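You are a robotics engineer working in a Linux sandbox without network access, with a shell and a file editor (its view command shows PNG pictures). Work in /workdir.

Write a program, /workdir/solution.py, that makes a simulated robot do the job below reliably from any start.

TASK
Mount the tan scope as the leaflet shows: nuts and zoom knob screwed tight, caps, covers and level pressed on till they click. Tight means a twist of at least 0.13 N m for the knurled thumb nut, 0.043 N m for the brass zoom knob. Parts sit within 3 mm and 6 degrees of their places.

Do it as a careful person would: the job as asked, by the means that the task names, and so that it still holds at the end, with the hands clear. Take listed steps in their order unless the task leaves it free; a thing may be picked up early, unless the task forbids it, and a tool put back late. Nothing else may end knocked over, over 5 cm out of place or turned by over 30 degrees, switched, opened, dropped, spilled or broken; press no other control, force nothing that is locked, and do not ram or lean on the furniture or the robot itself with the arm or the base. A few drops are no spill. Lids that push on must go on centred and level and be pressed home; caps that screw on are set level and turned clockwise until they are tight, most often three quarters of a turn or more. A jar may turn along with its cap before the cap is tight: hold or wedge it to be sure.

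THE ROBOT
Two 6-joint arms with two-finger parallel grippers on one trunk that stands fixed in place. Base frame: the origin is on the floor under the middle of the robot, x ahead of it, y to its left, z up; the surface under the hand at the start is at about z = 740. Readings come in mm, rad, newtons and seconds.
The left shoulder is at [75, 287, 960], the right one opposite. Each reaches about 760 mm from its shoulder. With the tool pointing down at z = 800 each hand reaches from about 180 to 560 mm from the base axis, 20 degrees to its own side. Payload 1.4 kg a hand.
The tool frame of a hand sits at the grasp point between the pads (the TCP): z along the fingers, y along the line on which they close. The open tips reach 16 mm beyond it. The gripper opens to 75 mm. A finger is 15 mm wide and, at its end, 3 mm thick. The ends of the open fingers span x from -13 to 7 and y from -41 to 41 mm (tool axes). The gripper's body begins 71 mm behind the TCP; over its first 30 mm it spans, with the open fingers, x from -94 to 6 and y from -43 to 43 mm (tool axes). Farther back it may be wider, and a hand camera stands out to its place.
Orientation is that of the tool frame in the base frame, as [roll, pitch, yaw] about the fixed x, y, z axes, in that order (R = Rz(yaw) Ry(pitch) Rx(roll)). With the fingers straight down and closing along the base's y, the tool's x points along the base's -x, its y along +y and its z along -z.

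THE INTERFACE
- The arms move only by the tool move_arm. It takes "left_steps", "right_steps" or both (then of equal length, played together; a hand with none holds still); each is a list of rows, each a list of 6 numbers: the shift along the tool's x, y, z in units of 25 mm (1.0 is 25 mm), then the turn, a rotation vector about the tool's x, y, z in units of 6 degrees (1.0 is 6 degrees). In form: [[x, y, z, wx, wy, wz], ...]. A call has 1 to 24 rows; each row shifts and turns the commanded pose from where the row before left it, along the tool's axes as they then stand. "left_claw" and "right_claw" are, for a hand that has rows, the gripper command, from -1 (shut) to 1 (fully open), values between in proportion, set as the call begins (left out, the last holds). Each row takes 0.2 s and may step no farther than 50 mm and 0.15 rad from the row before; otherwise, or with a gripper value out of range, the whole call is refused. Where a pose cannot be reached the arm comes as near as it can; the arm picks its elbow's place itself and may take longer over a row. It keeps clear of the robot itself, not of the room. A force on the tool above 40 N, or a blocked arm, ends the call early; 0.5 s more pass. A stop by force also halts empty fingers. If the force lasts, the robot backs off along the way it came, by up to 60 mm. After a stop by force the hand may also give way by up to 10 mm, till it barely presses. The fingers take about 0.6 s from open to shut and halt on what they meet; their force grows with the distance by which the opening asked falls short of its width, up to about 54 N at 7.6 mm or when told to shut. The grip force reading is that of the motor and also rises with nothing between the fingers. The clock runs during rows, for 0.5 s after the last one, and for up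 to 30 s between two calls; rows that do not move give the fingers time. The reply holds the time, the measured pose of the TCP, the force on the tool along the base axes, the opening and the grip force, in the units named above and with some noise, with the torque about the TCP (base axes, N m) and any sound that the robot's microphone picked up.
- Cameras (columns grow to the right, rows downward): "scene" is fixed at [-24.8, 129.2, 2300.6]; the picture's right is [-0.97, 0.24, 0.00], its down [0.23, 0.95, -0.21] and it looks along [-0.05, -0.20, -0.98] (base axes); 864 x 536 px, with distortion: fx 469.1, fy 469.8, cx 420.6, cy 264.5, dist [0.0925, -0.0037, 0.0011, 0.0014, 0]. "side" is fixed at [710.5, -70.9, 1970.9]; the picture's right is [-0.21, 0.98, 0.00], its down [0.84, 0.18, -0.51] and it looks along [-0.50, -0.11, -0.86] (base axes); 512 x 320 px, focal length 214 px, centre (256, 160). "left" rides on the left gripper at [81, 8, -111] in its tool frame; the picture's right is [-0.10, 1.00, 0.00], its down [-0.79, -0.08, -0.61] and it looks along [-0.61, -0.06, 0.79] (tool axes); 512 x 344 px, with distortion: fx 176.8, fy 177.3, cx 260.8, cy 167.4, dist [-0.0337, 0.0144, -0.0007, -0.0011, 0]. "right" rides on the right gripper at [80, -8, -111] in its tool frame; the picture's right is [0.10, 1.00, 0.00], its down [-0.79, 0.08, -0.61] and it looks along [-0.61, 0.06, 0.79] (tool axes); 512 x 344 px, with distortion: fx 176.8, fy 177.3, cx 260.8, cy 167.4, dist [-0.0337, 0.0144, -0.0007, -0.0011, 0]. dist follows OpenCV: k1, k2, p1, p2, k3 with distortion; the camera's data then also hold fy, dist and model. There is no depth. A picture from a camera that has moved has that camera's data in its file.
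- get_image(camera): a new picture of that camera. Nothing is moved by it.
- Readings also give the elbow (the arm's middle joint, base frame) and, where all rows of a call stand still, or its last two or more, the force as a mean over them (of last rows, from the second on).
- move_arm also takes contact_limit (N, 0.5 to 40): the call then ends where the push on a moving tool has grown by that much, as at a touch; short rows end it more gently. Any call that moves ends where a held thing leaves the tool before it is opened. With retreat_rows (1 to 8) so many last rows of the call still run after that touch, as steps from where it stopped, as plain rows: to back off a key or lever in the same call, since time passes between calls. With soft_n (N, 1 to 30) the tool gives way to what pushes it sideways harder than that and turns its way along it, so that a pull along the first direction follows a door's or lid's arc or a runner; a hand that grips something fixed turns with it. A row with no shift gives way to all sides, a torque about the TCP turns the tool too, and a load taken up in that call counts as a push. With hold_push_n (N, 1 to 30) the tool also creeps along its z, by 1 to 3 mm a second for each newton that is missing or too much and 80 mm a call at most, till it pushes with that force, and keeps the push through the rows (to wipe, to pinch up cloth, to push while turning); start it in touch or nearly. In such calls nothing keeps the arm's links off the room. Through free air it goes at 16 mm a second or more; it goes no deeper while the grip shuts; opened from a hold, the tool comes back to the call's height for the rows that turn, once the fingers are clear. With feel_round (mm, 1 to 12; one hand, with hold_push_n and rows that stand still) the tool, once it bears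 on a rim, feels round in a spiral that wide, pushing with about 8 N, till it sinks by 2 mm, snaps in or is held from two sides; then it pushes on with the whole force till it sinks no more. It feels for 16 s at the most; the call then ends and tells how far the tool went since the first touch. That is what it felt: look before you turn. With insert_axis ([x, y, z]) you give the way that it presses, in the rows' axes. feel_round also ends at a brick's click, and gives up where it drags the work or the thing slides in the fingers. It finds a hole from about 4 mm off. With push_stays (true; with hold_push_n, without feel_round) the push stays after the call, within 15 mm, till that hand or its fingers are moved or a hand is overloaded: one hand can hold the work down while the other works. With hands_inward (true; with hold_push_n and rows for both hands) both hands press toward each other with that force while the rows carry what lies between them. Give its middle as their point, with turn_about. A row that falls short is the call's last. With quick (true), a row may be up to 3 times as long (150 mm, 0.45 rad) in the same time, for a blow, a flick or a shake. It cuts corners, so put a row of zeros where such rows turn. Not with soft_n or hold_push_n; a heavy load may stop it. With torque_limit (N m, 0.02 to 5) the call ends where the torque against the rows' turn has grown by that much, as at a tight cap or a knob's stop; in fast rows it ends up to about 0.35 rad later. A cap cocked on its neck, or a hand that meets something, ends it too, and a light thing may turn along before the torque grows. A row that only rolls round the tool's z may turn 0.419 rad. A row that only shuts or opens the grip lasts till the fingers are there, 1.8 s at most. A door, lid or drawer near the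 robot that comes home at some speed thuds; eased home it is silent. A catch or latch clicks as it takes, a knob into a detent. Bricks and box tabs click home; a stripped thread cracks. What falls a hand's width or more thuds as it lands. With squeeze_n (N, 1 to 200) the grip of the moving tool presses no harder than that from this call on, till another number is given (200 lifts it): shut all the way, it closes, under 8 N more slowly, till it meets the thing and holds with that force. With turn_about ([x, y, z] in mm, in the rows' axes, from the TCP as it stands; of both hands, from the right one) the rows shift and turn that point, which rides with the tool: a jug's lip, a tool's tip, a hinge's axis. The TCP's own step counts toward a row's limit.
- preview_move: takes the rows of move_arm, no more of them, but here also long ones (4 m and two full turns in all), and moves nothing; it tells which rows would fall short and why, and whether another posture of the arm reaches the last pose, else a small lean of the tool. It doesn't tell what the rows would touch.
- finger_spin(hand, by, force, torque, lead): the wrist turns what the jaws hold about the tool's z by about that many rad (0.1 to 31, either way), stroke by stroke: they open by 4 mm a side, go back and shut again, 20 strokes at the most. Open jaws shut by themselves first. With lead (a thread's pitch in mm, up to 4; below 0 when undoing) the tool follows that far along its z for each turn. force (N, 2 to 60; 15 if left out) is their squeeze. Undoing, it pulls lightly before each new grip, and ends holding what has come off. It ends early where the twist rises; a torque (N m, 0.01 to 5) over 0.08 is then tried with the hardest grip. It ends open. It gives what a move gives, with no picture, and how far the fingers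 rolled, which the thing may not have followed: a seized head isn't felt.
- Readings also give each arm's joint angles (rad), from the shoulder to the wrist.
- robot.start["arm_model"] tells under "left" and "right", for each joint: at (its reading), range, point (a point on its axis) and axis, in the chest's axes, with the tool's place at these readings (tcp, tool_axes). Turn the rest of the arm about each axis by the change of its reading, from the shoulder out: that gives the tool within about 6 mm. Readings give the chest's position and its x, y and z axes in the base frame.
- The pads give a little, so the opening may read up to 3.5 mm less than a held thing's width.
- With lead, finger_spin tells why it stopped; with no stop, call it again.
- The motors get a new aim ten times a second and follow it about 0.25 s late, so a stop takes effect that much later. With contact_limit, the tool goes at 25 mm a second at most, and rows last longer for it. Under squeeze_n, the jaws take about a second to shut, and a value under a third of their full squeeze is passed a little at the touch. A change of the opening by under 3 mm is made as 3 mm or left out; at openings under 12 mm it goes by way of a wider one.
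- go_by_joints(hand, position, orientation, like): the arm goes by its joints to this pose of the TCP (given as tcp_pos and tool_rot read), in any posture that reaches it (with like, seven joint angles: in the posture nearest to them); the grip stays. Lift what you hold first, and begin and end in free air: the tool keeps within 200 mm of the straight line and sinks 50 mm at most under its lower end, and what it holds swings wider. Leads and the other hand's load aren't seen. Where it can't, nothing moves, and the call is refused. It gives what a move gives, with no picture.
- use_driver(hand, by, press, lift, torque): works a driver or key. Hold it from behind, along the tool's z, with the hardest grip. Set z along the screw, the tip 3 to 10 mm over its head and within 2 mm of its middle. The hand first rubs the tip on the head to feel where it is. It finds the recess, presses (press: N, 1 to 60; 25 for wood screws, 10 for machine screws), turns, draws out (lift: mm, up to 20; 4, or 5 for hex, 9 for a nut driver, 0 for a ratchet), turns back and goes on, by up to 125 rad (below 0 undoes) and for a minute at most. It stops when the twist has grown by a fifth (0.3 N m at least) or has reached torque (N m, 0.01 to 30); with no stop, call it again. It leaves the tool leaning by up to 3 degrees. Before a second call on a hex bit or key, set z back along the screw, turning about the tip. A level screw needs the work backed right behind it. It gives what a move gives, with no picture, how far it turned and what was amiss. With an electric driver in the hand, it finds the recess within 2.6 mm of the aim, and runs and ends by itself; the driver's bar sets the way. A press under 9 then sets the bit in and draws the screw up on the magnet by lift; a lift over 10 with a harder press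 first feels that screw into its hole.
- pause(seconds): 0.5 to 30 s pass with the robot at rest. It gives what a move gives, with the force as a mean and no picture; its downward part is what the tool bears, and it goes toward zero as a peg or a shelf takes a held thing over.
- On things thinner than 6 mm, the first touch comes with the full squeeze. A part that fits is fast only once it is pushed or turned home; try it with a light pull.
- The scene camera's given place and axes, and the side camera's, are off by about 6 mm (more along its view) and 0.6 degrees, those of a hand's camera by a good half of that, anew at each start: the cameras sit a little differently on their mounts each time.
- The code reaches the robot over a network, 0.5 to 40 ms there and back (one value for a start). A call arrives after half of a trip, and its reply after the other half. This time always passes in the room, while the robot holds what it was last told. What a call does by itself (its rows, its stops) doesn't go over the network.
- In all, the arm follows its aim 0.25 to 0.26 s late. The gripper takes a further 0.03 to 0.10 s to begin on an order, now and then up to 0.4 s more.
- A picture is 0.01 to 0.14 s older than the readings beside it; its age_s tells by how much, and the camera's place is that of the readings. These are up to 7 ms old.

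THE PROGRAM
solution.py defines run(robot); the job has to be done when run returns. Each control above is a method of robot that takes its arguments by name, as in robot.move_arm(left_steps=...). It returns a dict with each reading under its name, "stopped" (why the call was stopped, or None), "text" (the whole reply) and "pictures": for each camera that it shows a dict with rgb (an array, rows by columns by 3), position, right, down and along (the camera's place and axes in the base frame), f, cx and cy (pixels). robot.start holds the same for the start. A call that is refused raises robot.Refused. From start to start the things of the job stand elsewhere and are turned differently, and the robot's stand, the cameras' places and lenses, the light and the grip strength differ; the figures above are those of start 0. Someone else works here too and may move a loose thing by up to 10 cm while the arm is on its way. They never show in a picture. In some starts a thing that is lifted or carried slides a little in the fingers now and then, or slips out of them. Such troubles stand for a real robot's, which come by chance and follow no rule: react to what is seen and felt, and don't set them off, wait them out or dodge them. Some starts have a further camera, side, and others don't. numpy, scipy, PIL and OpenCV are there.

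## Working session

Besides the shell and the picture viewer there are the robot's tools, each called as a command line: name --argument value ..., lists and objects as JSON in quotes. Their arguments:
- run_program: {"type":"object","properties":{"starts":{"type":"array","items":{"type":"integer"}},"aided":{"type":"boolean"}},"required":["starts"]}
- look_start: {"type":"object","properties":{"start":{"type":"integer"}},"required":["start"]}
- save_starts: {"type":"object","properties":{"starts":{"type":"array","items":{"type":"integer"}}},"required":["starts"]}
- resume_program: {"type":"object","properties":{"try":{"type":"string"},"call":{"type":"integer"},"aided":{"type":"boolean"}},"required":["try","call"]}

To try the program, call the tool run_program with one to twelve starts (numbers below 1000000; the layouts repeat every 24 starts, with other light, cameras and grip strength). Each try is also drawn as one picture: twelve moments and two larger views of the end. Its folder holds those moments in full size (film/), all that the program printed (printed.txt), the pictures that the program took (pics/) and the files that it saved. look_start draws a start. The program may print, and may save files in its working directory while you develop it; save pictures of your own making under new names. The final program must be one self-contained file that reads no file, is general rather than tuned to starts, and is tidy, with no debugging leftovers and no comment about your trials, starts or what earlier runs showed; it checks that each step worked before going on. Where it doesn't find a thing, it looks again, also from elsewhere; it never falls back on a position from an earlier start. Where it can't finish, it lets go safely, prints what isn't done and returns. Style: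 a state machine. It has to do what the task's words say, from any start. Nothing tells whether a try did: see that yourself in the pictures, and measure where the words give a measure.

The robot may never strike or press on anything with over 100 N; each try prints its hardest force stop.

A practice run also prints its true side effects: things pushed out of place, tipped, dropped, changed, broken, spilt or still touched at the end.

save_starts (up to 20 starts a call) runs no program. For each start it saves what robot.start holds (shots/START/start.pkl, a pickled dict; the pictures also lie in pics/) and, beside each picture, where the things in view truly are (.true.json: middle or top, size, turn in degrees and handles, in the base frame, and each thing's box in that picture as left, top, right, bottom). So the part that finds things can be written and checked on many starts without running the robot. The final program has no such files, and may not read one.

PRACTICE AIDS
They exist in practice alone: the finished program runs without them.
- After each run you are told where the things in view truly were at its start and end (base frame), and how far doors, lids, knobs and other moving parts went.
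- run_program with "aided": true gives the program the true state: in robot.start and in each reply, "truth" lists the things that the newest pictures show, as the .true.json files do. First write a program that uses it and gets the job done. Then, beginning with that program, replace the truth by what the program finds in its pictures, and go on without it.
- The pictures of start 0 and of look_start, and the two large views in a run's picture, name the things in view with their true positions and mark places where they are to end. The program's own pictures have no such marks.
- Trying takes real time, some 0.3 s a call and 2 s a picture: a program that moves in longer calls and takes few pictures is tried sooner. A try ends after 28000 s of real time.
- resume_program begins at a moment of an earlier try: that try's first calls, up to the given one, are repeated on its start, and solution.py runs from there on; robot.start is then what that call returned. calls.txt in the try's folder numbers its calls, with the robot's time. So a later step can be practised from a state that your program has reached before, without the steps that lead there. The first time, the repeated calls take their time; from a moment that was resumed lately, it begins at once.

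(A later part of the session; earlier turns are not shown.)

```bash
cd /workdir; cat src/d_vision.py src/h_world.py
```

```text
# ---------------------------------------------------------------------------
# Pictures: projection, ray casting and edge matching
# ---------------------------------------------------------------------------

# Brightness and two colour differences.
TO_OPPONENT = np.array([[0.33, 0.34, 0.33], [1.0, -1.0, 0.0], [0.45, 0.45, -0.9]])
PALETTE = np.array([look[0] for look in LOOKS.values()], float) @ TO_OPPONENT.T
SHADE_SPREAD, HUE_SPREAD, FLICKER = np.array([look[1:] for look in LOOKS.values()], float).T


def tone(opponent):
    """Log brightness and hue of colours."""
    bright = np.maximum(opponent[..., :1], 0) + 25
    return np.concatenate([np.log(bright), opponent[..., 1:] / bright], -1)


def misfit(tones, material, slack=0.0):
    """Squared distance of tones from a material's, in units of its spread."""
    gap = tones - tone(PALETTE)[material]
    return ((gap[..., 0] / SHADE_SPREAD[material]) ** 2
            + (gap[..., 1] ** 2 + gap[..., 2] ** 2) / (HUE_SPREAD[material] + slack) ** 2)


def likelihood(tones, material, slack=0.0):
    """Log density of tones on a material, with heavy tails."""
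    return -3 * np.log1p(misfit(tones, material, slack) / 4) - np.log(SHADE_SPREAD * HUE_SPREAD ** 2)[material]


def edge_filters():
    """For each pair of materials: the colour mix that rises by 1 from the first to the
    second, and how far that step stands out of the flicker."""
    step = PALETTE[None] - PALETTE[:, None]
    doubt = (SHADE_SPREAD * (PALETTE[:, 0] + 25)) ** 2
    doubt = np.minimum(doubt[None] + doubt[:, None], 1e4)
    step[..., 0] *= np.clip(1 - 0.8 * doubt / np.maximum(step[..., 0] ** 2, 1), 0, 1)
    noise = np.full(step.shape, 3.5 ** 2)
    noise[..., 0] = (FLICKER[None] ** 2 + FLICKER[:, None] ** 2) / 2
    power = (step ** 2 / noise).sum(-1)
    filters = step / noise / np.maximum(power, 1)[..., None]
    power[0, :] = power[:, 0] = 0
    return filters, np.sqrt(power)


EDGE_FILTER, EDGE_POWER = edge_filters()


class Picture:
    """One camera picture with its lens model."""

    def __init__(self, data):
        self.rgb = np.asarray(data["rgb"])
        self.height, self.width = self.rgb.shape[:2]
        self.focal = np.array([data["f"], data.get("fy", data["f"])], float)
        self.centre = np.array([data["cx"], data["cy"]], float) - 0.5
        self.dist = np.array(data.get("dist", np.zeros(5)), float)
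        axes = np.array([data["right"], data["down"], data["along"]], float).T
        self.given = pose(data["position"], Rotation.from_matrix(axes).as_matrix())
        self.balance(np.ones(3))

    def balance(self, gain):
        """Takes the camera's brightness and colour cast out."""
        self.opponent = cv2.GaussianBlur(self.rgb * np.float32(gain), (0, 0), 0.5) @ np.float32(TO_OPPONENT.T)

    def pixels(self, flat):
        """Pixels of points (x / z, y / z) of the camera's frame."""
        k1, k2, p1, p2, k3 = self.dist
        x, y = flat[..., 0], flat[..., 1]
        r2 = np.minimum(x * x + y * y, 4.0)
        scale = 1 + r2 * (k1 + r2 * (k2 + r2 * k3))
        bent = np.stack([x * scale + 2 * p1 * x * y + p2 * (r2 + 2 * x * x),
                         y * scale + p1 * (r2 + 2 * y * y) + 2 * p2 * x * y], -1)
        return bent * self.focal + self.centre

    def flat(self, pixels):
        pixels = np.asarray(pixels, float)
        flat = (pixels - self.centre) / self.focal
        for _ in range(6):
            flat = flat + (pixels - self.pixels(flat)) / self.focal
        return flat

    def inside(self, pixels, margin=2):
        return ((pixels >= margin) & (pixels < np.array([self.width, self.height]) - 1 - margin)).all(-1)

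    def sample(self, image, pixels):
        """Image values at an (n, m, 2) array of pixels."""
        pixels = np.float32(pixels)
        return cv2.remap(image, pixels[..., 0], pixels[..., 1], cv2.INTER_CUBIC,
                         borderMode=cv2.BORDER_REPLICATE)


def flatten(points):
    return points[..., :2] / np.maximum(points[..., 2:], 1e-3)


def rays_of(flat):
    return np.concatenate([flat, np.ones(flat.shape[:-1] + (1,))], -1)


def cast(bodies, flat):
    """First hit of each ray on (mesh, pose in the camera's frame) pairs.

    Gives the depth, the body's index (-1 for none), the material and the normal.
    """
    rays = np.float32(rays_of(flat))
    lengths = np.linalg.norm(rays, axis=1)
    depth = np.full(len(rays), np.inf)
    owner = np.full(len(rays), -1)
    material = np.zeros(len(rays), int)
    normal = np.zeros((len(rays), 3))
    for index, (mesh, frame) in enumerate(bodies):
        centre = apply(frame, mesh.centre)
        gap = centre @ centre - mesh.radius ** 2
        near = np.flatnonzero(rays @ centre > lengths * math.sqrt(gap)) if gap > 0 else np.arange(len(rays))
        if not len(near):
            continue
        corners = apply(frame, mesh.vertices)[mesh.faces]
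        normals = mesh.normals @ frame[:3, :3].T
        offsets = (normals * corners[:, 0]).sum(1)
        front = np.flatnonzero((offsets < -1e-6) & (corners[..., 2].max(1) > 1))
        if not len(front):
            continue
        corners = corners[front]
        walls = np.float32(unit(np.cross(corners, np.roll(corners, -1, 1))))
        for chunk in np.array_split(near, 1 + len(near) * len(front) // 400000):
            bundle = rays[chunk]
            hit = bundle @ walls[:, 0].T < 1e-6
            hit &= bundle @ walls[:, 1].T < 1e-6
            hit &= bundle @ walls[:, 2].T < 1e-6
            ray, face = np.divmod(np.flatnonzero(hit), len(front))
            ray, face = chunk[ray], front[face]
            distance = offsets[face] / np.minimum((rays[ray] * normals[face]).sum(1), -1e-9)
            order = np.argsort(-distance)
            order = order[distance[order] < depth[ray[order]]]
            ray, face = ray[order], face[order]
            depth[ray], owner[ray] = distance[order], index
            material[ray], normal[ray] = mesh.materials[face], normals[face]
    return depth, owner, material, normal


def edge_samples(mesh, frame, picture, spacing):
    """Points along the outlines and creases of a mesh, with their directions, in its own frame."""
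    vertices = apply(frame, mesh.vertices)
    facing = ((mesh.normals @ frame[:3, :3].T) * vertices[mesh.faces[:, 0]]).sum(1) < 0
    first, second = facing[mesh.edge_faces].T
    chosen = np.flatnonzero((first != second) | (mesh.sharp & first))
    start, end = vertices[mesh.edges[chosen, 0]], vertices[mesh.edges[chosen, 1]]
    ahead = np.maximum(start[:, 2], end[:, 2]) > 25
    chosen, start, end = chosen[ahead], start[ahead], end[ahead]
    with np.errstate(divide="ignore", invalid="ignore"):
        cut = (25 - start[:, 2]) / (end[:, 2] - start[:, 2])
    low, high = np.where(start[:, 2] < 25, cut, 0.0), np.where(end[:, 2] < 25, cut, 1.0)
    a, b = start + low[:, None] * (end - start), start + high[:, None] * (end - start)
    length = np.linalg.norm(flatten(a) - flatten(b), axis=1) * picture.focal[0]
    total = np.r_[0, np.cumsum(np.minimum(length / spacing, 150))]
    marks = np.arange(0.5, total[-1])
    k = np.searchsorted(total, marks) - 1
    share = (marks - total[k]) / (total[k + 1] - total[k])
    share = share / b[k, 2] / (share / b[k, 2] + (1 - share) / a[k, 2])
    start, end = mesh.vertices[mesh.edges[chosen[k], 0]], mesh.vertices[mesh.edges[chosen[k], 1]]
    return start + (low[k] + share * (high[k] - low[k]))[:, None] * (end - start), end - start


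class Edges:
    """The visible model edges of a scene, each with its match strength across the edge."""

    STEP = 0.5

    def __init__(self, picture, bodies, members, reach, spacing=2.0):
        """members are the indices of the bodies to be matched; reach and spacing are in pixels."""
        self.picture = picture
        rows = []
        for index in members:
            mesh, frame = bodies[index]
            local, tangent = edge_samples(mesh, frame, picture, spacing * (1 + mesh.radius / 300))
            rows.append((np.full(len(local), index), local, apply(frame, local), tangent @ frame[:3, :3].T))
        self.owner, self.local, self.points, tangent = (np.concatenate(column) for column in zip(*rows))
        self.flat = flatten(self.points)
        run = unit(tangent[:, :2] - self.flat * tangent[:, 2:])
        self.across = np.stack([-run[:, 1], run[:, 0]], 1)
        self.keep(picture.inside(picture.pixels(self.flat)) & (np.abs(self.flat) < 1.8).all(1))
        self.keep(cast(bodies, self.flat)[0] > self.points[:, 2] - 1.0)
        self.offsets = np.arange(-reach, reach + 0.01, self.STEP)
        self.strength = self.trust = np.zeros((0, len(self.offsets)))
        self.weight = self.outward = np.zeros(0)
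        if len(self.owner):
            self.measure(bodies)

    def keep(self, mask):
        for name, value in vars(self).items():
            if name != "offsets" and isinstance(value, np.ndarray):
                setattr(self, name, value[mask])

    def beside(self, offsets):
        steps = np.asarray(offsets)[None, :, None] / self.picture.focal[0]
        return self.flat[:, None] + steps * self.across[:, None]

    def measure(self, bodies):
        count = len(self.owner)
        depth, owner, material, normal = cast(bodies, self.beside([-2.4, -0.8, 0.8, 2.4]).reshape(-1, 2))
        depth, owner, material = (value.reshape(count, 4) for value in (depth, owner, material))
        normal = normal.reshape(count, 4, 3)
        wide = np.arange(self.offsets[0] - 2, self.offsets[-1] + 2.01, self.STEP)
        pixels = self.picture.pixels(self.beside(wide))
        line = self.picture.sample(self.picture.opponent, pixels)
        first, second = material[:, 1], material[:, 2]
        slope = line[:, 6:-2] - line[:, 2:-6]
        unsure = EDGE_POWER[first, second] < 4
        signed = np.maximum(np.einsum("nmc,nc->nm", slope, EDGE_FILTER[first, second]), 0)
        either = np.linalg.norm(slope, axis=2) / (25 + 2 * (FLICKER[first] + FLICKER[second]))[:, None]
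        tones = tone(line)
        slack = 0.1 * np.linalg.norm(tone(PALETTE)[first, 1:] - tone(PALETTE)[second, 1:], axis=1)[:, None]
        doubt = misfit(tones[:, :-8], first[:, None], slack) + misfit(tones[:, 8:], second[:, None], slack)
        strength = np.where(unsure[:, None], either, signed)
        self.trust = 1 / (1 + (doubt / 14) ** 2)
        self.strength = strength * self.picture.inside(pixels[:, 4:-4], 1)
        self.outward = 1.0 * (owner[:, 1] == self.owner) - (owner[:, 2] == self.owner)
        plain = material[:, 1] == material[:, 2]
        flush = plain & ((normal[:, 1] * normal[:, 2]).sum(1) > 0.8)
        crowded = ((material[:, 0] != material[:, 1]) | (material[:, 2] != material[:, 3]))
        hidden = ((depth[:, 1:3] < self.points[:, 2:] - 3) & (owner[:, 1:3] != self.owner[:, None])).any(1)
        self.weight = np.where(plain, 0.25, 1.0) * np.where(crowded, 0.4, 1.0) * np.where(unsure & ~plain, 0.4, 1.0)
        self.keep(~flush & ~hidden)

    def match(self, guess, spread):
        """Where the edge lies across each sample, near the guess, and how clearly it shows."""
        strength = self.strength
        peak = np.zeros(strength.shape, bool)
        peak[:, 1:-1] = (strength[:, 1:-1] >= strength[:, :-2]) & (strength[:, 1:-1] > strength[:, 2:])
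        away = (self.offsets[None] - guess[:, None]) / np.reshape(spread, (-1, 1))
        best = np.argmax(np.minimum(strength, 0.6) * self.trust * peak * np.exp(-0.5 * away ** 2), 1)
        rows = np.arange(len(best))
        best = np.clip(best, 1, len(self.offsets) - 2)
        left, middle, right = strength[rows, best - 1], strength[rows, best], strength[rows, best + 1]
        fine = np.clip(0.5 * (left - right) / np.minimum(left - 2 * middle + right, -1e-6), -1, 1)
        clarity = np.clip((middle - 0.08) / 0.25, 0, 1) * self.trust[rows, best] * peak[rows, best]
        return self.offsets[best] + fine * self.STEP, clarity

    def shift_of(self, points):
        """How far the samples have moved across their edges when they lie at these points."""
        return ((flatten(points) - self.flat) * self.across).sum(-1) * self.picture.focal[0]

    def gradient(self, points):
        """Pixels across the edge per millimetre along the camera's axes."""
        lateral = self.across * self.picture.focal[0] / points[:, 2:]
        return np.c_[lateral, -(lateral * flatten(points)).sum(1)]

    def jacobian(self, points, origin):
        """Pixels across the edge per unit of a twist about the origin."""
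        gradient = self.gradient(points)
        return np.c_[gradient, np.cross(points - origin, gradient)]

    def search(self, origin, doubt):
        """The twist within the doubt (a covariance) that best lays the edges on the picture's."""
        values, vectors = np.linalg.eigh(doubt)
        root = vectors * np.sqrt(np.maximum(values, 0))
        slopes = self.jacobian(self.points, origin) @ root / self.STEP
        gain = np.float32(self.weight[:, None] * self.trust * np.minimum(self.strength, 0.6))
        rows, middle = np.arange(len(gain)), len(self.offsets) // 2
        draws = np.random.default_rng(0)
        mean, scatter = np.zeros(6), 1.3 * np.eye(6)
        for _ in range(7):
            blur = max(0.35 * math.sqrt(((slopes @ scatter) ** 2).sum(1).mean()), 1.0)
            table = cv2.GaussianBlur(gain, (0, 1), blur) * math.sqrt(blur)
            tries = mean + draws.standard_normal((240, 6)) @ scatter.T
            columns = np.clip(np.rint(tries @ slopes.T).astype(int) + middle, 0, 2 * middle)
            scores = table[rows, columns].mean(1) - 0.002 * (tries ** 2).sum(1)
            best = tries[np.argsort(-scores)[:24]]
            mean = best.mean(0)
            scatter = np.linalg.cholesky(0.75 * np.cov(best.T) + 0.25 * scatter @ scatter.T)
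        return root @ mean


class Fit:
    """Some bodies of a scene fitted to a picture as one rigid thing.

    The twist is about the first body's origin, along the camera's axes. 'share' is the part of
    the outline that was found, 'amount' how much outline there was to find.
    """

    def __init__(self, picture, bodies, members, doubt, accept=None):
        self.origin, self.swell = bodies[members[0]][1][:3, 3], bodies[members[0]][0].swell
        self.twist, self.share, self.amount = np.zeros(6), 0.0, 0.0
        self.information = self.pull = None
        edges = self.edges(picture, bodies, members, 3.0, accept)
        if edges.weight.sum() < 6:
            return
        slopes = edges.jacobian(edges.points, self.origin)
        blur = math.sqrt(np.percentile(((slopes @ doubt) * slopes).sum(1), 80))
        if blur > 1.0:
            wide = self.edges(picture, bodies, members, min(round(2.7 * blur + 2), 30), accept)
            self.twist = wide.search(self.origin, doubt)
        for spreads in ((2.5, 1.8), (1.5, 1.2, 1.2)):
            if self.twist.any():
                edges = self.edges(picture, bodies, members, 4.0, accept)
            if edges.weight.sum() < 6:
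                return
            self.refine(edges, doubt, spreads)
        self.amount = edges.weight.sum()

    @property
    def good(self):
        return self.share > 0.25 and self.amount > 10

    def softened(self, bias):
        """What the fit tells of the twist, in information form, if it is wrong by a bias of this covariance."""
        soften = np.linalg.inv(np.eye(6) + self.information @ bias)
        return soften @ self.information, soften @ self.pull

    def motion(self):
        return nudged(pose(self.origin), self.twist) @ pose(-self.origin)

    def edges(self, picture, bodies, members, reach, accept):
        motion = self.motion()
        moved = [(mesh, motion @ frame if index in members else frame) for index, (mesh, frame) in enumerate(bodies)]
        edges = Edges(picture, moved, members, reach)
        if accept:
            edges.keep(accept(edges))
        return edges

    def refine(self, edges, doubt, spreads):
        """Robust Gauss-Newton steps; the whole outline may seem a little swollen or shrunk."""
        unmoved = apply(inverse(self.motion()), edges.points)
        for spread in spreads:
            points = apply(self.motion(), unmoved)
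            expected = edges.shift_of(points)
            found, clarity = edges.match(expected, spread)
            miss = found - expected
            weight = edges.weight * clarity / (1 + (2 * miss / spread) ** 2)
            self.share = (edges.weight * clarity * np.exp(-0.5 * (miss / 0.9) ** 2)).sum() / edges.weight.sum()
            slopes = np.c_[edges.jacobian(points, self.origin + self.twist[:3]), edges.outward]
            information = slopes.T @ (slopes * weight[:, None]) / 0.6 ** 2
            pull = slopes.T @ (weight * miss) / 0.6 ** 2
            swell = information[:6, 6] / (information[6, 6] + 1 / self.swell ** 2)
            self.information = information[:6, :6] - np.outer(swell, information[6, :6])
            self.pull = pull[:6] - swell * pull[6] + self.information @ self.twist
            self.twist = doubt @ np.linalg.solve(np.eye(6) + self.information @ doubt, self.pull)


DISC = np.array([(x, y) for x in np.linspace(-1, 1, 21) for y in np.linspace(-1, 1, 21) if math.hypot(x, y) < 1])
UPSIDE_DOWN = pose(rotation=rot(X, 180))


def way_round(picture, others, mesh, frame):
    """From -1 to 1: whether the end of a cup that faces the camera looks as its pose says.
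    The lid is evenly lit and the mouth isn't. Other bodies may hide it."""
    radius, _, top = mesh.vertices.max(0)
    eye = inverse(frame)[:3, 3]
    level = math.copysign(top, eye[2])
    if abs(eye[2]) - top < 0.2 * norm(eye) or norm(eye) > 340 or frame[2, 3] < 40:
        return 0.0
    flat = flatten(apply(frame, np.c_[DISC * radius, np.full(len(DISC), level)]))
    pixels = picture.pixels(flat)
    clear = picture.inside(pixels, 4) & (np.abs(flat) < 1.6).all(1)
    for angle in range(0, 360, 60):
        beside = flat + rot(Z, angle)[:2, 0] * 1.8 / picture.focal[0]
        rays = rays_of(beside) @ frame[:3, :3]
        depths = (level - eye[2]) / rays[:, 2]
        clear &= np.linalg.norm(eye[:2] + rays[:, :2] * depths[:, None], axis=1) < radius
        clear &= cast(others, beside)[0] > depths - 1
    if clear.sum() < 50:
        return 0.0
    shades = tone(picture.sample(picture.opponent, pixels[None, clear]))[0, :, 0]
    slopes = np.c_[DISC[clear], np.ones(len(shades))]
    unevenness = np.std(shades - slopes @ np.linalg.lstsq(slopes, shades, rcond=None)[0])
    return np.sign(level) * np.clip((0.085 - unevenness) / 0.03, -1, 1)


def fit_bias(mesh, frame):
    """The covariance of what a fit gets wrong however long the outline is; the frame is before the camera."""
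    sight, distance = unit(frame[:3, 3]), norm(frame[:3, 3])
    size = 2 * mesh.radius * 177 / distance
    result = np.diag(spreads(0.05 + distance / 1000, 0.1 + 8 / mesh.radius) ** 2)
    result[:3, :3] += np.outer(sight, sight) * (distance * (0.002 + 1.4 * mesh.swell / size)) ** 2
    return result


# ---------------------------------------------------------------------------
# The scene: looking at it and keeping clear of it
# ---------------------------------------------------------------------------

TABLE_TOP = 740.0
LYING = spreads((2, 2, 0.5), (0.6, 0.6, 8))
PROPPED = spreads((3, 3, 4), (10, 10, 8))
CREEP = spreads((0.2, 0.03, 0.2), (0.05, 0.4, 0.05))
PART_KINDS = ["scope", "red strap", "plain strap", "nut", "nut", "nut", "nut", "knob",
              "large cap", "small cap", "big cover", "small cover", "level"]


def fingertips_only(edges):
    return (edges.local[:, 2] > -38) & (edges.local[:, 0] > -30) & (edges.outward != 0)


class World:
    def __init__(self, robot):
        self.belief = belief = Belief()
        self.heard = []
        self.arms = [Arm(robot, belief, side, self.heard) for side in ("left", "right")]
        self.board = Body(belief, "board", spread=spreads(0, 0))
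        self.table = Body(belief, "table", self.board, spreads(0, 0))
        self.stands = Body(belief, "stands", self.board, spreads((0.5, 0.5, 0.2), 0.03))
        self.jig = Body(belief, "jig", self.board, spreads((1, 1, 0.2), (0.1, 0.1, 0.3)))
        self.fixtures = [self.board, self.table, self.stands, self.jig]
        self.parts = [Body(belief, kind) for kind in PART_KINDS]

    def part(self, kind):
        return next(part for part in self.parts if part.kind == kind)

    def other(self, arm):
        return self.arms[arm is self.arms[0]]

    def bodies(self):
        return [body for body in self.fixtures + self.parts + [arm.hand for arm in self.arms] if body.found]

    def missing(self):
        return [part for part in self.parts if not part.found]

    def resting(self):
        """The parts that have been found and aren't in a hand."""
        return [part for part in self.parts if part.found and not isinstance(part.parent, Hand)]

    def on_board(self, body):
        return inverse(self.board.pose) @ body.pose

    def scene(self, arm):
        """Each body's mesh and its pose before an arm's camera."""
        eye = inverse(arm.camera.pose)
        return [(body.mesh, eye @ body.pose) for body in self.bodies()]

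    def locate_board(self, pictures):
        """Lays one picture of each hand flat on the table and slides the board's outline over their green."""
        cell, top = 6.0, TABLE_TOP + BOARD_THICKNESS
        places = np.moveaxis(np.mgrid[40:820:cell, -800:800:cell, top:top + 1], 0, -1)[:, :, 0]
        green = np.zeros(places.shape[:2], np.float32)
        for arm, picture in zip(self.arms, pictures):
            flat = flatten(apply(inverse(arm.camera.pose), places))
            pixels = picture.pixels(flat)
            tones = tone(picture.sample(picture.opponent, pixels))
            seen = picture.inside(pixels) & (np.abs(flat) < 1.8).all(-1) & (tones[..., 0] > math.log(80))
            green += np.clip((0.04 - tones[..., 1]) / 0.06, -1, 1) * seen
        half = np.rint(BOARD_HALF / cell).astype(int) + 8
        offsets = np.moveaxis(np.mgrid[-half[0]:half[0] + 1, -half[1]:half[1] + 1], 0, -1) * cell
        best = 0.0
        for yaw in range(-9, 10, 3):
            beyond = (np.abs(offsets @ rot(Z, yaw)[:2, :2]) - BOARD_HALF).max(-1)
            scores = cv2.matchTemplate(green, np.float32((beyond < 0) - 0.7 * (np.abs(beyond - 20) < 20)), cv2.TM_CCORR)
            if scores.max() > best:
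                best = scores.max()
                middle = places[tuple(np.unravel_index(scores.argmax(), scores.shape) + half)]
                self.board.set(None, pose(middle, rot(Z, yaw)), spreads((22, 22, 2), (0.1, 0.1, 2.5)))
        return best * cell ** 2 > BOARD_HALF.prod()

    def picture(self, arm, picture):
        """A new picture with the colour cast taken out, by the board's green."""
        picture = picture or arm.picture()
        pixels = np.mgrid[4:picture.width:9, 4:picture.height:9].reshape(2, -1).T
        material = cast(self.scene(arm), picture.flat(pixels))[2]
        colours = picture.rgb[pixels[:, 1], pixels[:, 0]][material == MATERIAL["green"]]
        colours = colours[(colours[:, 1] > 0.97 * colours.max(1)) & (colours[:, 1] > 45)]
        if len(colours) > 60:
            arm.gain = np.array(LOOKS["green"][0]) / np.median(colours, 0)
        picture.balance(np.ones(3) if arm.gain is None else arm.gain)
        return picture

    def fit(self, arm, picture, group, jolt=None):
        """Fits bodies to a picture as one; a jolt is further doubt of the first, along its parent's axes."""
        bodies, body = self.bodies(), group[0]
        doubt = body.doubt_against(arm.camera) + fit_bias(body.mesh, inverse(arm.camera.pose) @ body.pose)
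        if jolt is not None:
            axes = both(arm.camera.pose).T @ both(body.parent.pose if body.parent else np.eye(4))
            doubt = doubt + axes @ np.diag(jolt ** 2) @ axes.T
        return Fit(picture, self.scene(arm), [bodies.index(member) for member in group], doubt,
                   fingertips_only if body.kind == "hand" else None)

    def learn(self, arm, body, fit, extra=np.zeros(6)):
        bias = fit_bias(body.mesh, inverse(arm.camera.pose) @ body.pose) + np.diag(extra ** 2)
        self.belief.learn(body.motion_against(arm.camera), *fit.softened(bias))

    def jolts_of(self, body):
        """How far a body may have been moved unnoticed: a little, or a good deal."""
        if body is self.board:
            return [spreads((4, 4, 0.1), (0.02, 0.02, 0.6))]
        if body is self.jig:
            return [spreads((4, 4, 0.1), (0.05, 0.05, 3)), spreads((16, 16, 0.1), (0.05, 0.05, 9))]
        if isinstance(body.parent, Hand):
            return [spreads((2.5, 0.4, 2.5), (2, 8, 2)), spreads((5, 0.5, 5), (4, 16, 4))]
        return [spreads((2.5, 2.5, 1.5), (3, 3, 5))]

    def refit(self, arm, picture, body, fit):
        """A poor fit gives way to a clearly better one farther off."""
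        for jolt, poor in zip(self.jolts_of(body), (0.62, 0.3)):
            if fit.share < poor and fit.amount > 15:
                wide = self.fit(arm, picture, [body], jolt)
                if wide.amount > 15 and wide.share > max(1.2 * fit.share + 0.05, 0.35):
                    body.loosen(jolt)
                    return wide
        return fit

    def look(self, arm, watch=(), picture=None):
        """Takes a picture and corrects the belief by it. Watched bodies may have been jolted."""
        picture = self.picture(arm, picture)
        if np.trace(self.board.doubt_against(arm.camera)[3:, 3:]) > (1.2 * DEG) ** 2:
            standing = [part for part in self.resting() if part.parent is self.board]
            fit = self.fit(arm, picture, [self.board, self.stands, self.jig] + standing)
            if fit.share > 0.2:
                self.learn(arm, self.board, fit, spreads(1.0, 0.3))
        held = [part for part in self.parts if isinstance(part.parent, Hand)]
        for part in held:
            part.loosen(CREEP)
        fits = {}
        for body in [self.jig, self.board, self.stands] + self.resting() + held + [arm.hand] * (not arm.held):
            fits[body] = self.fit(arm, picture, [body])
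            if body in (self.jig, self.board, *held, *watch):
                fits[body] = self.refit(arm, picture, body, fits[body])
            if fits[body].good:
                self.learn(arm, body, fits[body])
        return View(self, arm, picture, fits)

    def floors(self, points):
        """The height of what a thing would lie on, at points of the board's frame."""
        on_jig = (np.abs(apply(inverse(self.jig.local), points)[..., :2]) < PLATE_HALF).all(-1)
        on_board = (np.abs(points[..., :2]) < BOARD_HALF).all(-1)
        return np.where(on_jig, PLATE_TOP, np.where(on_board, 0.0, -BOARD_THICKNESS))

    def bears(self, mesh, local):
        """Whether a thing would lie on something here, and not in it."""
        points = apply(local, mesh.cloud)
        gaps = points[:, 2] - self.floors(points)
        return gaps.min() < 3 and (gaps < -2.5).mean() < 0.06


class View:
    """A picture with each body's fit, and the places that the board and the hands had before its camera."""

    def __init__(self, world, arm, picture, fits):
        self.picture, self.fits = picture, fits
        self.eye = inverse(arm.camera.pose) @ world.board.pose
        self.moving = [(body.mesh, inverse(arm.camera.pose) @ body.pose)
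                       for other in world.arms for body in (other.hand, other.held) if body]
        self.guesses = {}


class Clearance:
    """Measures how far the hand stays from what stands on the table now, and from some (mesh, pose) pairs."""

    def __init__(self, world, without=(), besides=()):
        things = [(body.mesh, body.pose) for body in [world.stands, world.jig] + world.parts
                  if body.found and body not in without]
        self.things = np.vstack([apply(frame, mesh.cloud) for mesh, frame in things + list(besides)])
        self.points = np.vstack([self.things, apply(world.board.pose, BOARD_RIM)]).T.copy()
        self.to_board = inverse(world.board.pose)

    def over_floor(self, corners, tools):
        """How far each corner is from the board and the table, at one tool pose or a stack of them."""
        frames = self.to_board @ tools
        x, y, z = np.moveaxis(frames[..., :3, :3] @ corners.T + frames[..., :3, 3:], -2, 0)
        beside = np.maximum(np.abs(x) - BOARD_HALF[0], np.abs(y) - BOARD_HALF[1])
        return np.minimum(z + BOARD_THICKNESS, np.maximum(z, beside))

    def gaps(self, hulls, tool, limits):
        """Each hull's distance from the table and the things on it, up to its limit."""
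        corners = [hull.corners for hull in hulls]
        every, starts = np.vstack(corners), np.cumsum([0] + [len(part) for part in corners[:-1]])
        floors = np.minimum.reduceat(self.over_floor(every, tool), starts)
        extent, undo = apply(tool, every), inverse(tool)
        near = undo[:3, :3] @ within(self.points, extent.min(0) - 25, extent.max(0) + 25) + undo[:3, 3:]
        return np.minimum(floors, [hull.distance(near, limit) for hull, limit in zip(hulls, limits)])

    def of(self, hulls, tool):
        return self.gaps(hulls, tool, [25.0] * len(hulls)).min()

    def of_hand(self, hulls, tool):
        """The fingertips' clearance; the rest of the hand needs more, so its clearance counts less."""
        gaps = self.gaps(hulls, tool, 8 * HULL_MARGINS)
        return np.minimum(gaps / HULL_MARGINS, gaps * HULL_MARGINS ** 2).min()

    def overhang(self, tool):
        """How far the hand reaches out over the board's far side and ends, where other things may stand."""
        corners = apply(self.to_board @ tool, np.vstack([hull.corners for hull in hand_hulls(40, 40)]))
        far = corners[:, 0] - 0.3 * corners[:, 2] - BOARD_HALF[0]
        ends = np.abs(corners[:, 1]) - 0.5 * corners[:, 2] - BOARD_HALF[1]
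        return max(far.max(), ends.max(), 0.0)
```

```bash
cd /workdir; cat src/i_search.py src/k_kit.py
```

```text
# ---------------------------------------------------------------------------
# Finding parts: whatever the known scene doesn't explain is matched against their shapes
# ---------------------------------------------------------------------------

# How the board's stands hold some of the parts. These are only the first guesses to be tested.
ON_STANDS = {
    "scope": pose((110, 215, 34.4)),
    "knob": pose((-20, -370, 24)),
    "small cap": pose((-70, 281, 14), rot(Y, -90)),
    "big cover": pose((-74, -164, 29), rot(X, 90)),
    "small cover": pose((-59, 364, 23.6), rot(X, -90)),
}
STANDING = spreads((2, 2, 0.5), (1, 1, 2))
VIEW_ERROR = np.diag(spreads(0.7, 0.7) ** 2)


def grown(mask, pixels):
    return cv2.dilate(np.uint8(mask), np.ones((2 * pixels + 1,) * 2)) > 0


def usualness(mesh, local):
    """Most parts stand upright and nuts lie flat; another attitude has to fit clearly better."""
    usual = 90 if mesh is SHAPES["nut"] else 0
    return 1.0 if abs(angle_between(local[:3, 2], Z) - usual) < 4 else 0.85


class Search:
    """One view, set against the scene without some of its parts."""

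    def __init__(self, world, view, without=()):
        self.world, self.picture, self.eye = world, view.picture, view.eye
        picture, self.camera = view.picture, inverse(view.eye)[:3, 3]
        self.tones = tone(picture.opponent)
        # Colours bleed across edges, which tints thin dark things.
        contrast = cv2.morphologyEx(picture.opponent[..., 1:], cv2.MORPH_GRADIENT, np.ones((7, 7)))
        self.bleed = 0.3 * np.linalg.norm(contrast, axis=-1) / np.exp(self.tones[..., 0]) * (picture.opponent[..., 0] < 60)
        self.flat = np.float32(picture.flat(np.moveaxis(np.mgrid[:picture.height, :picture.width][::-1], 0, -1)))
        self.scene = [(body.mesh, self.eye @ world.on_board(body))
                      for body in world.fixtures + world.resting() if body not in without] + view.moving
        coarse = self.flat[::2, ::2]
        self.depth, owner, material = (
            np.kron(np.float32(value).reshape(coarse.shape[:2]), np.ones((2, 2), "f"))[:picture.height, :picture.width]
            for value in cast(self.scene, coarse.reshape(-1, 2))[:3])
        self.background = np.where(owner < 0, np.inf, -np.inf)
        for index in np.unique(material).astype(int):
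            near = grown(material == index, 2)
            self.background[near] = np.maximum(self.background[near], self.likelihood(index, near))
        self.on_table = (owner >= 0) & (owner < len(world.fixtures))
        self.known_odds = {}

    def likelihood(self, material, window=...):
        return likelihood(self.tones[window], material, self.bleed[window] * (PALETTE[material, 0] < 50))

    def odds(self, material):
        """For each pixel, up to 1: whether it looks more like this material than like the scene.
        Steel may mirror the scene, so less speaks against it."""
        if material not in self.known_odds:
            rival = np.maximum(self.background, likelihood(tone(PALETTE)[material], material) - 4.5)
            least = -0.55 if material == MATERIAL["steel"] else -1
            self.known_odds[material] = np.float32(np.clip((self.likelihood(material) - rival) / 2.5, least, 1))
        return self.known_odds[material]

    def any_odds(self, mesh, window=...):
        return np.max([self.odds(material)[window] for material in mesh.colours], 0)

    def shows(self, mesh, local):
        middle = apply(self.eye @ local, mesh.centre)
        return middle[2] > 40 and np.abs(flatten(middle)).max() < 1.8 and self.picture.inside(
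            self.picture.pixels(flatten(middle)))

    def window(self, mesh, local):
        """The rows and columns that the mesh covers, with a margin."""
        pixels = self.picture.pixels(flatten(apply(self.eye @ local, mesh.vertices)))
        low = np.clip(pixels.min(0) - 5, 0, 1e4).astype(int)
        high = np.clip(pixels.max(0) + 6, 0, 1e4).astype(int)
        stride = 1 + int(mesh.radius * self.picture.focal[0] / norm(apply(self.eye @ local, mesh.centre)) / 36)
        return slice(low[1], high[1], stride), slice(low[0], high[0], stride)

    def stamp(self, mesh, local, window):
        """The mesh's depth and material at each pixel of a window."""
        flat = self.flat[window]
        depth, _, material, _ = cast([(mesh, self.eye @ local)], flat.reshape(-1, 2))
        return depth.reshape(flat.shape[:2]), material.reshape(flat.shape[:2])

    def refine(self, mesh, local, cover):
        """Fits the mesh's outline near a pose of some covariance. Gives the new pose and covariance, and the fit."""
        axes, frame = both(self.eye), self.eye @ local
        fit = Fit(self.picture, self.scene + [(mesh, frame)], [len(self.scene)], axes @ cover @ axes.T + VIEW_ERROR)
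        if fit.good:
            information, pull = fit.softened(fit_bias(mesh, frame) + VIEW_ERROR)
            cover = cover @ np.linalg.inv(np.eye(6) + axes.T @ information @ axes @ cover)
            local = nudged(local, cover @ axes.T @ pull)
        return local, cover, fit

    def count(self, mesh, local):
        """The pixels that speak for the mesh at a pose less those against it, and how many it covers."""
        if not self.shows(mesh, local):
            return 0.0, 0.0
        window = self.window(mesh, local)
        depth, material = self.stamp(mesh, local, window)
        seen = depth < self.depth[window] + 2
        score = sum(self.odds(index)[window][seen & (material == index)].sum() for index in np.unique(material))
        score -= 0.7 * np.maximum(self.any_odds(mesh, window)[grown(seen, 3) & ~grown(seen, 1)], 0).sum()
        return max(score, -0.3 * seen.sum()) * window[0].step ** 2, seen.sum() * window[0].step ** 2

    def place_of(self, blob):
        return apply(inverse(self.eye), np.median(rays_of(self.flat[blob]) * self.depth[blob][:, None], 0))

    def blobs(self, mesh, region):
        """Masks of unexplained patches that have the mesh's colours and about its size."""
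        odd = (cv2.blur(self.any_odds(mesh), (3, 3)) > 0) & self.on_table
        count, labels = cv2.connectedComponents(cv2.morphologyEx(np.uint8(odd), cv2.MORPH_OPEN, np.ones((3, 3))))
        areas = np.bincount(labels[labels > 0], (self.depth[labels > 0] / self.picture.focal[0]) ** 2, count)
        sizes = np.sort(np.ptp(mesh.vertices, axis=0))
        fitting = (areas > 0.25 * sizes[0] * sizes[1]) & (areas < 6 * sizes[1] * sizes[2])
        masks = (labels == label for label in np.flatnonzero(fitting))
        return [mask for mask in masks if region(self.place_of(mask))]

    def point_at(self, pixel, height):
        """Where a pixel's ray passes a height above the board."""
        ray = rays_of(self.picture.flat(pixel)) @ self.eye[:3, :3]
        return self.camera + ray * (height - self.camera[2]) / ray[2]

    def slide(self, mesh, local, reach):
        """Slides the mesh's image about by some pixels. Gives the best score, its shift and the image's area."""
        window = self.window(mesh, local)
        material, stride = self.stamp(mesh, local, window)[1], window[0].step
        if not material.any():
            return 0, np.zeros(2), 1
        slack = stride * math.ceil(reach / stride)
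        rows, columns = (np.clip(part.start - slack + stride * np.arange(size + 2 * slack // stride), 0, limit - 1)
                         for part, size, limit in zip(window, material.shape, self.depth.shape))
        scores = sum(cv2.matchTemplate(self.odds(index)[np.ix_(rows, columns)], np.float32(material == index), cv2.TM_CCORR)
                     for index in np.unique(material[material > 0]))
        shift = np.array(np.unravel_index(scores.argmax(), scores.shape)[::-1]) * stride - slack
        return scores.max() * stride ** 2, shift, np.count_nonzero(material) * stride ** 2

    def layings(self, mesh, blob):
        """The best few ways to lay the mesh over a blob, at the height of the board."""
        pixels = np.argwhere(blob)[:, ::-1]
        results = []
        for rest in mesh.rests:
            middle = apply(rest, mesh.centre)
            place = self.point_at(pixels.mean(0), middle[2])
            step = 360 / np.clip(round(mesh.radius), 16, 72)
            for yaw in np.arange(0, 360 / len(mesh.spins) if abs(rest[2, 2]) > 0.99 else 360, step):
                local = pose(place, rot(Z, yaw)) @ pose(-middle) @ rest
                score, shift, area = self.slide(mesh, local, 2 + np.ptp(pixels, axis=0).max() / 3)
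                if score > 0.15 * area:
                    results.append((score * usualness(mesh, local), local, place, shift))
        best = []
        results.sort(key=lambda result: -result[0])
        for score, local, place, shift in results:
            if score > 0.75 * results[0][0] and all(mesh.turn_between(local, other) > 40 for other in best):
                best.append(shifted(local, self.point_at(pixels.mean(0) + shift, place[2]) - place))
        return best[:3]

    def guesses(self, mesh, region):
        """Poses in which the mesh might lie in a region of the board's frame, each with its spread.
        Near an edge it may lie on either level, or be propped up between them."""
        found = []
        for local in (local for blob in self.blobs(mesh, region) for local in self.layings(mesh, blob)):
            ray = apply(local, mesh.centre) - self.camera
            for floor in (-BOARD_THICKNESS, 0, PLATE_TOP):
                moved = shifted(local, ray * floor / ray[2])
                floors = self.world.floors(apply(moved, mesh.hull.corners))
                if floor in floors:
                    found += [(moved, LYING), (moved, PROPPED)]
        return found


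class Sighting:
    """A part of some kind fitted near a pose to several views, and how well it explains them."""

    def __init__(self, searches, kind, guess, spread):
        mesh = SHAPES[kind]
        searches = sorted((search for search in searches if search.shows(mesh, guess)),
                          key=lambda search: norm(search.camera - guess[:3, 3]))[:3]
        for local in (guess, guess @ UPSIDE_DOWN):
            cover, fits = np.diag(spread ** 2), []
            for search in searches:
                local, cover, fit = search.refine(mesh, local, cover)
                fits.append(fit)
            self.agreement = sum(way_round(search.picture, search.scene, mesh, search.eye @ local)
                                 for search in searches if mesh.cup)
            if self.agreement >= 0:
                break
        self.kind, self.local, self.spread = kind, local, np.sqrt(np.diag(cover)) + spreads((0.7, 0.7, 0), (0, 0, 1))
        score, area = np.sum([(0, 0)] + [search.count(mesh, local) for search in searches], 0)
        self.share = sum(fit.share * fit.amount for fit in fits) / max(sum(fit.amount for fit in fits), 1)
        self.quality = score / max(area, 1)
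        self.merit = score * (0.5 + self.share) * usualness(mesh, local) * (0.92 if spread is PROPPED else 1)
        self.convincing = self.merit > 70 and self.quality + self.share > 0.72 and self.quality > 0.15 and self.share > 0.25


def work_area(place):
    return place[0] < 245 and place[1] < 470


def overlap(mesh, frame, other, other_frame):
    """Whether two shapes would take up much the same room."""
    if norm(apply(frame, mesh.centre) - apply(other_frame, other.centre)) > mesh.radius + other.radius:
        return False
    if mesh.radius > other.radius:
        return overlap(other, other_frame, mesh, frame)
    points = apply(inverse(other_frame) @ frame, mesh.cloud)
    if other is SHAPES["scope"]:
        return (np.hypot(points[:, 0], points[:, 2]) < 14).mean() > 0.2
    return (other.hull.gaps(points.T) < 1).mean() > 0.2


def adopt(world, sightings):
    """Gives missing parts the places of the best convincing sightings, as far as those are free."""
    for sighting in sorted(sightings, key=lambda sighting: -sighting.merit):
        part = next((part for part in world.missing() if part.kind == sighting.kind), None)
        if part and sighting.convincing and not any(
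                overlap(part.mesh, sighting.local, other.mesh, world.on_board(other)) for other in world.resting()):
            part.set(world.board, sighting.local, sighting.spread)
            part.found = True


def distinct(mesh, guesses):
    """The guesses, less those that repeat an earlier one."""
    kept = []
    for local, spread in guesses:
        if not any(spread is own and norm(local[:3, 3] - other[:3, 3]) < 3 and mesh.turn_between(local, other) < 14
                   for other, own in kept):
            kept.append((local, spread))
    return kept


def discover(world, views):
    """Looks for the missing parts in some views: on their stands, where they last were, and all over the work area."""
    def kinds():
        return sorted({part.kind for part in world.missing()})

    searches = [Search(world, view) for view in views]
    standing = [Sighting(searches, kind, ON_STANDS[kind], STANDING) for kind in kinds() if kind in ON_STANDS]
    adopt(world, [sighting for sighting in standing if sighting.quality + sighting.share > 0.9])
    if any(sighting.kind not in kinds() for sighting in standing):
        searches.clear()
        searches += [Search(world, view) for view in views if kinds()]
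    sightings = standing + [Sighting(searches, part.kind, world.on_board(part), spread)
                            for part in world.missing() if part.parent for spread in (LYING, PROPPED)]
    for kind in kinds():
        for view, search in zip(views, searches):
            if kind not in view.guesses:
                view.guesses[kind] = search.guesses(SHAPES[kind], work_area)
        guesses = distinct(SHAPES[kind], [guess for view in views for guess in view.guesses[kind]])
        fitted = [Sighting(searches, kind, *guess) for guess in guesses]
        sightings += [sighting for sighting in fitted if world.bears(SHAPES[kind], sighting.local)]
    adopt(world, sightings)
    return not kinds()


def confirm(world, view, part):
    """Whether a close view shows the part as it is believed to lie, and no other attitude fits better."""
    search, mesh, local = Search(world, view, [part]), part.mesh, world.on_board(part)
    here = Sighting([search], part.kind, local, spreads(0.7, 1.5))
    if not here.convincing or part.kind == "scope":
        return here.convincing
    rivals = [Sighting([search], part.kind, *guess)
              for guess in search.guesses(mesh, lambda place: norm((place - local[:3, 3])[:2]) < mesh.radius + 25)]
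    return not any(rival.merit > 1.12 * here.merit and mesh.turn_between(rival.local, local) > 35
                   and overlap(mesh, rival.local, mesh, local) for rival in rivals)


# ---------------------------------------------------------------------------
# The leaflet's steps, and the grips that suit each part
# ---------------------------------------------------------------------------

PITCH = 0.8


class Thread:
    """loose: how far above its seat the part stands before it is turned; top and width: of its head;
    snug and firm: the twists in N m that end the running down and the tightening."""

    def __init__(self, loose, top, width, snug, firm):
        self.loose, self.top, self.width, self.snug, self.firm = loose, top, width, snug, firm


class Step:
    """A part's seat in its host's frame. Above the seat, the part meets the host's rim at 'entry'
    and is surely in below 'inside', no more than 'play' to the side. It is let go at one of the
    'drops'. A thread too short to be felt is tried by a 'twist' and a pull. Against a push from
    the side, the work is held down at one of the 'braces', in the jig's frame."""

    def __init__(self, name, kind, host, seat, entry, inside, play=2.6, drops=(0.0,), snaps=False,
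                 thread=None, twist=0, braces=()):
        self.name, self.kind, self.host, self.seat = name, kind, host, seat
        self.entry, self.inside, self.play = entry, inside, play
        self.snaps, self.thread, self.twist, self.braces = snaps, thread, twist, braces
        self.drops = (thread.loose,) if thread else drops
        self.falls = len(drops) > 1


NUT_THREAD = Thread(loose=4.7, top=14.5, width=20.4, snug=0.1, firm=0.27)
KNOB_THREAD = Thread(loose=4.0, top=17.0, width=14.0, snug=0.04, firm=0.085)
NUT_HEIGHT = SADDLE_TOP + EAR + 14.2
CAP_TOP = [(0, 0, AXIS_HEIGHT + 38.7)]
NUT_TOPS = [(x, y, NUT_HEIGHT + NUT_THREAD.top) for x in (-STUD_X, STUD_X) for y in (-STUD_Y, STUD_Y)]
STEPS = [
    Step("scope", "scope", "jig", pose((0, 0, AXIS_HEIGHT)), 20, 3, play=1.5),
    Step("red strap", "red strap", "jig", pose((0, -STUD_Y, SADDLE_TOP)), 15.7, 12.5, drops=(4, 7, 10)),
    Step("plain strap", "plain strap", "jig", pose((0, STUD_Y, SADDLE_TOP)), 15.7, 12.5, drops=(4, 7, 10)),
    *(Step("%s %s nut" % (side, end), "nut", "jig", pose((x, y, NUT_HEIGHT)), 9.2, 7, thread=NUT_THREAD)
      for side, x in (("far", STUD_X), ("near", -STUD_X)) for end, y in (("right", -STUD_Y), ("left", STUD_Y))),
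    Step("zoom knob", "knob", "scope", pose((0, BOSS_Y, 40)), 6.3, 9, thread=KNOB_THREAD, twist=50),
    Step("large cap", "large cap", "scope", pose((0, 0, 28.7)), 13.8, 9.5, snaps=True),
    Step("small cap", "small cap", "scope", pose((-28.7, 0, 0), rot(Y, -90)), 12, 8, snaps=True,
         braces=CAP_TOP + NUT_TOPS),
    Step("big cover", "big cover", "scope", pose((0, -159, 0), rot(X, 90)), 13, 9, snaps=True, braces=CAP_TOP),
    Step("small cover", "small cover", "scope", pose((0, 159, 0), rot(X, -90)), 13, 9, snaps=True, braces=CAP_TOP),
    Step("level", "level", "red strap", pose((0, 0, SEAT_TOP - 8)), 8, 5, snaps=True),
]


def leaned(point, closing, width, leans, depths=(9, 11.5), cost=0.0, lean_cost=0.02, start=-Z, **details):
    """Grips from above the part, leaned about the closing line, with the camera on either side."""
    return [grip_at(point, sign * closing, rot(closing, lean) @ start, width, depth,
                    cost=cost + lean_cost * abs(lean) + 0.3 * (depth - depths[0]), **details)
            for lean in leans for sign in (1, -1) for depth in depths]


def round_grips(height, width, length, depths=(9, 11)):
    """Grips across a round part at some height of it, also for tight places, and grips from end to end."""
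    rim = (-max(width / 2 - 7, 0), 0, 0)
    return (leaned((0, 0, height), Y, width, range(0, 181, 10), depths, lean_cost=0)
            + leaned((0, 0, height), Y, width, range(0, 181, 15), depths[-1:], cost=3, lean_cost=0, play=6)
            + leaned(rim, Z, length, [0], (9, 11.5), cost=2, start=X)
            + leaned(rim, Z, length, [0], (9, 11.5), cost=5, start=X, play=6))


def scope_grips():
    """Across its saddle, by its top turret, or round its tube from any side."""
    saddle = leaned((-6, 0, 0), X, 48.4, range(-50, 51, 10), (9,))
    turret = [leaned((0, 0, 27), rot(Z, yaw) @ X, 22, range(-30, 31, 10), (9,), cost=7) for yaw in range(0, 180, 45)]
    tube = [leaned((0, y, 0), rot(Y, roll) @ X, 30, (-15, 0, 15), (8,), cost=5, start=rot(Y, roll) @ -Z)
            for y in (-31, 31) for roll in range(0, 360, 15)]
    return sum(turret + tube, saddle)


@functools.cache
def grips_of(kind):
    slight, steep, sideways = range(0, 51, 10), range(0, 136, 15), range(-45, 46, 15)
    ends = leaned((0, 0, 4.5), X, 71.6, steep, (9, 12), cost=6, lean_cost=0)
    ears = [grip for x in (-28, 28) for grip in leaned((x, -1, EAR / 2), Z, EAR, sideways, (9,), cost=1, start=Y)]
    tips = [grip for x in (-10.5, 10.5) for grip in leaned((x, -3, 14), Z, 12, sideways, (9,), cost=5, start=Y)]
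    grips = {
        "scope": scope_grips,
        "red strap": lambda: (leaned((0, 0, 22), Y, 19.6, slight) + ends + ears
                              + leaned((0, 0, 24.5), X, 21.6, steep, (10, 12), cost=1, lean_cost=0)),
        "plain strap": lambda: leaned((0, 0, 17.5), Y, 19.6, slight, (8,)) + ends + ears,
        "level": lambda: (leaned((0, 0, 15), Y, 15.2, slight, (10, 12)) + tips
                          + leaned((0, 0, 14), X, 29.2, steep, (10, 12), cost=0.5, lean_cost=0)
                          + leaned((0, -2.5, 15.5), X, 29.2, (37, 40, 50, 53, 56), (11, 12.5), cost=1, lean_cost=0)),
        "nut": lambda: round_grips(8.7, 20.4, 29) + leaned((0, 0, -7), Y, 10.8, (120, 135, 150), cost=1),
        "knob": lambda: round_grips(10, 14, 34, (9, 12)) + leaned((0, 0, 3), Y, 14, (120, 135, 150), (11, 13), cost=1),
        "large cap": lambda: round_grips(2.5, 33.8, 20),
        "small cap": lambda: round_grips(2.5, 28, 19.4),
        "big cover": lambda: round_grips(1, 58, 17.4, (8,)),
        "small cover": lambda: round_grips(1, 47.2, 17.4, (8,)),
    }[kind]()
    return [grip for grip in grips if grip.fits(SHAPES[kind])]
```

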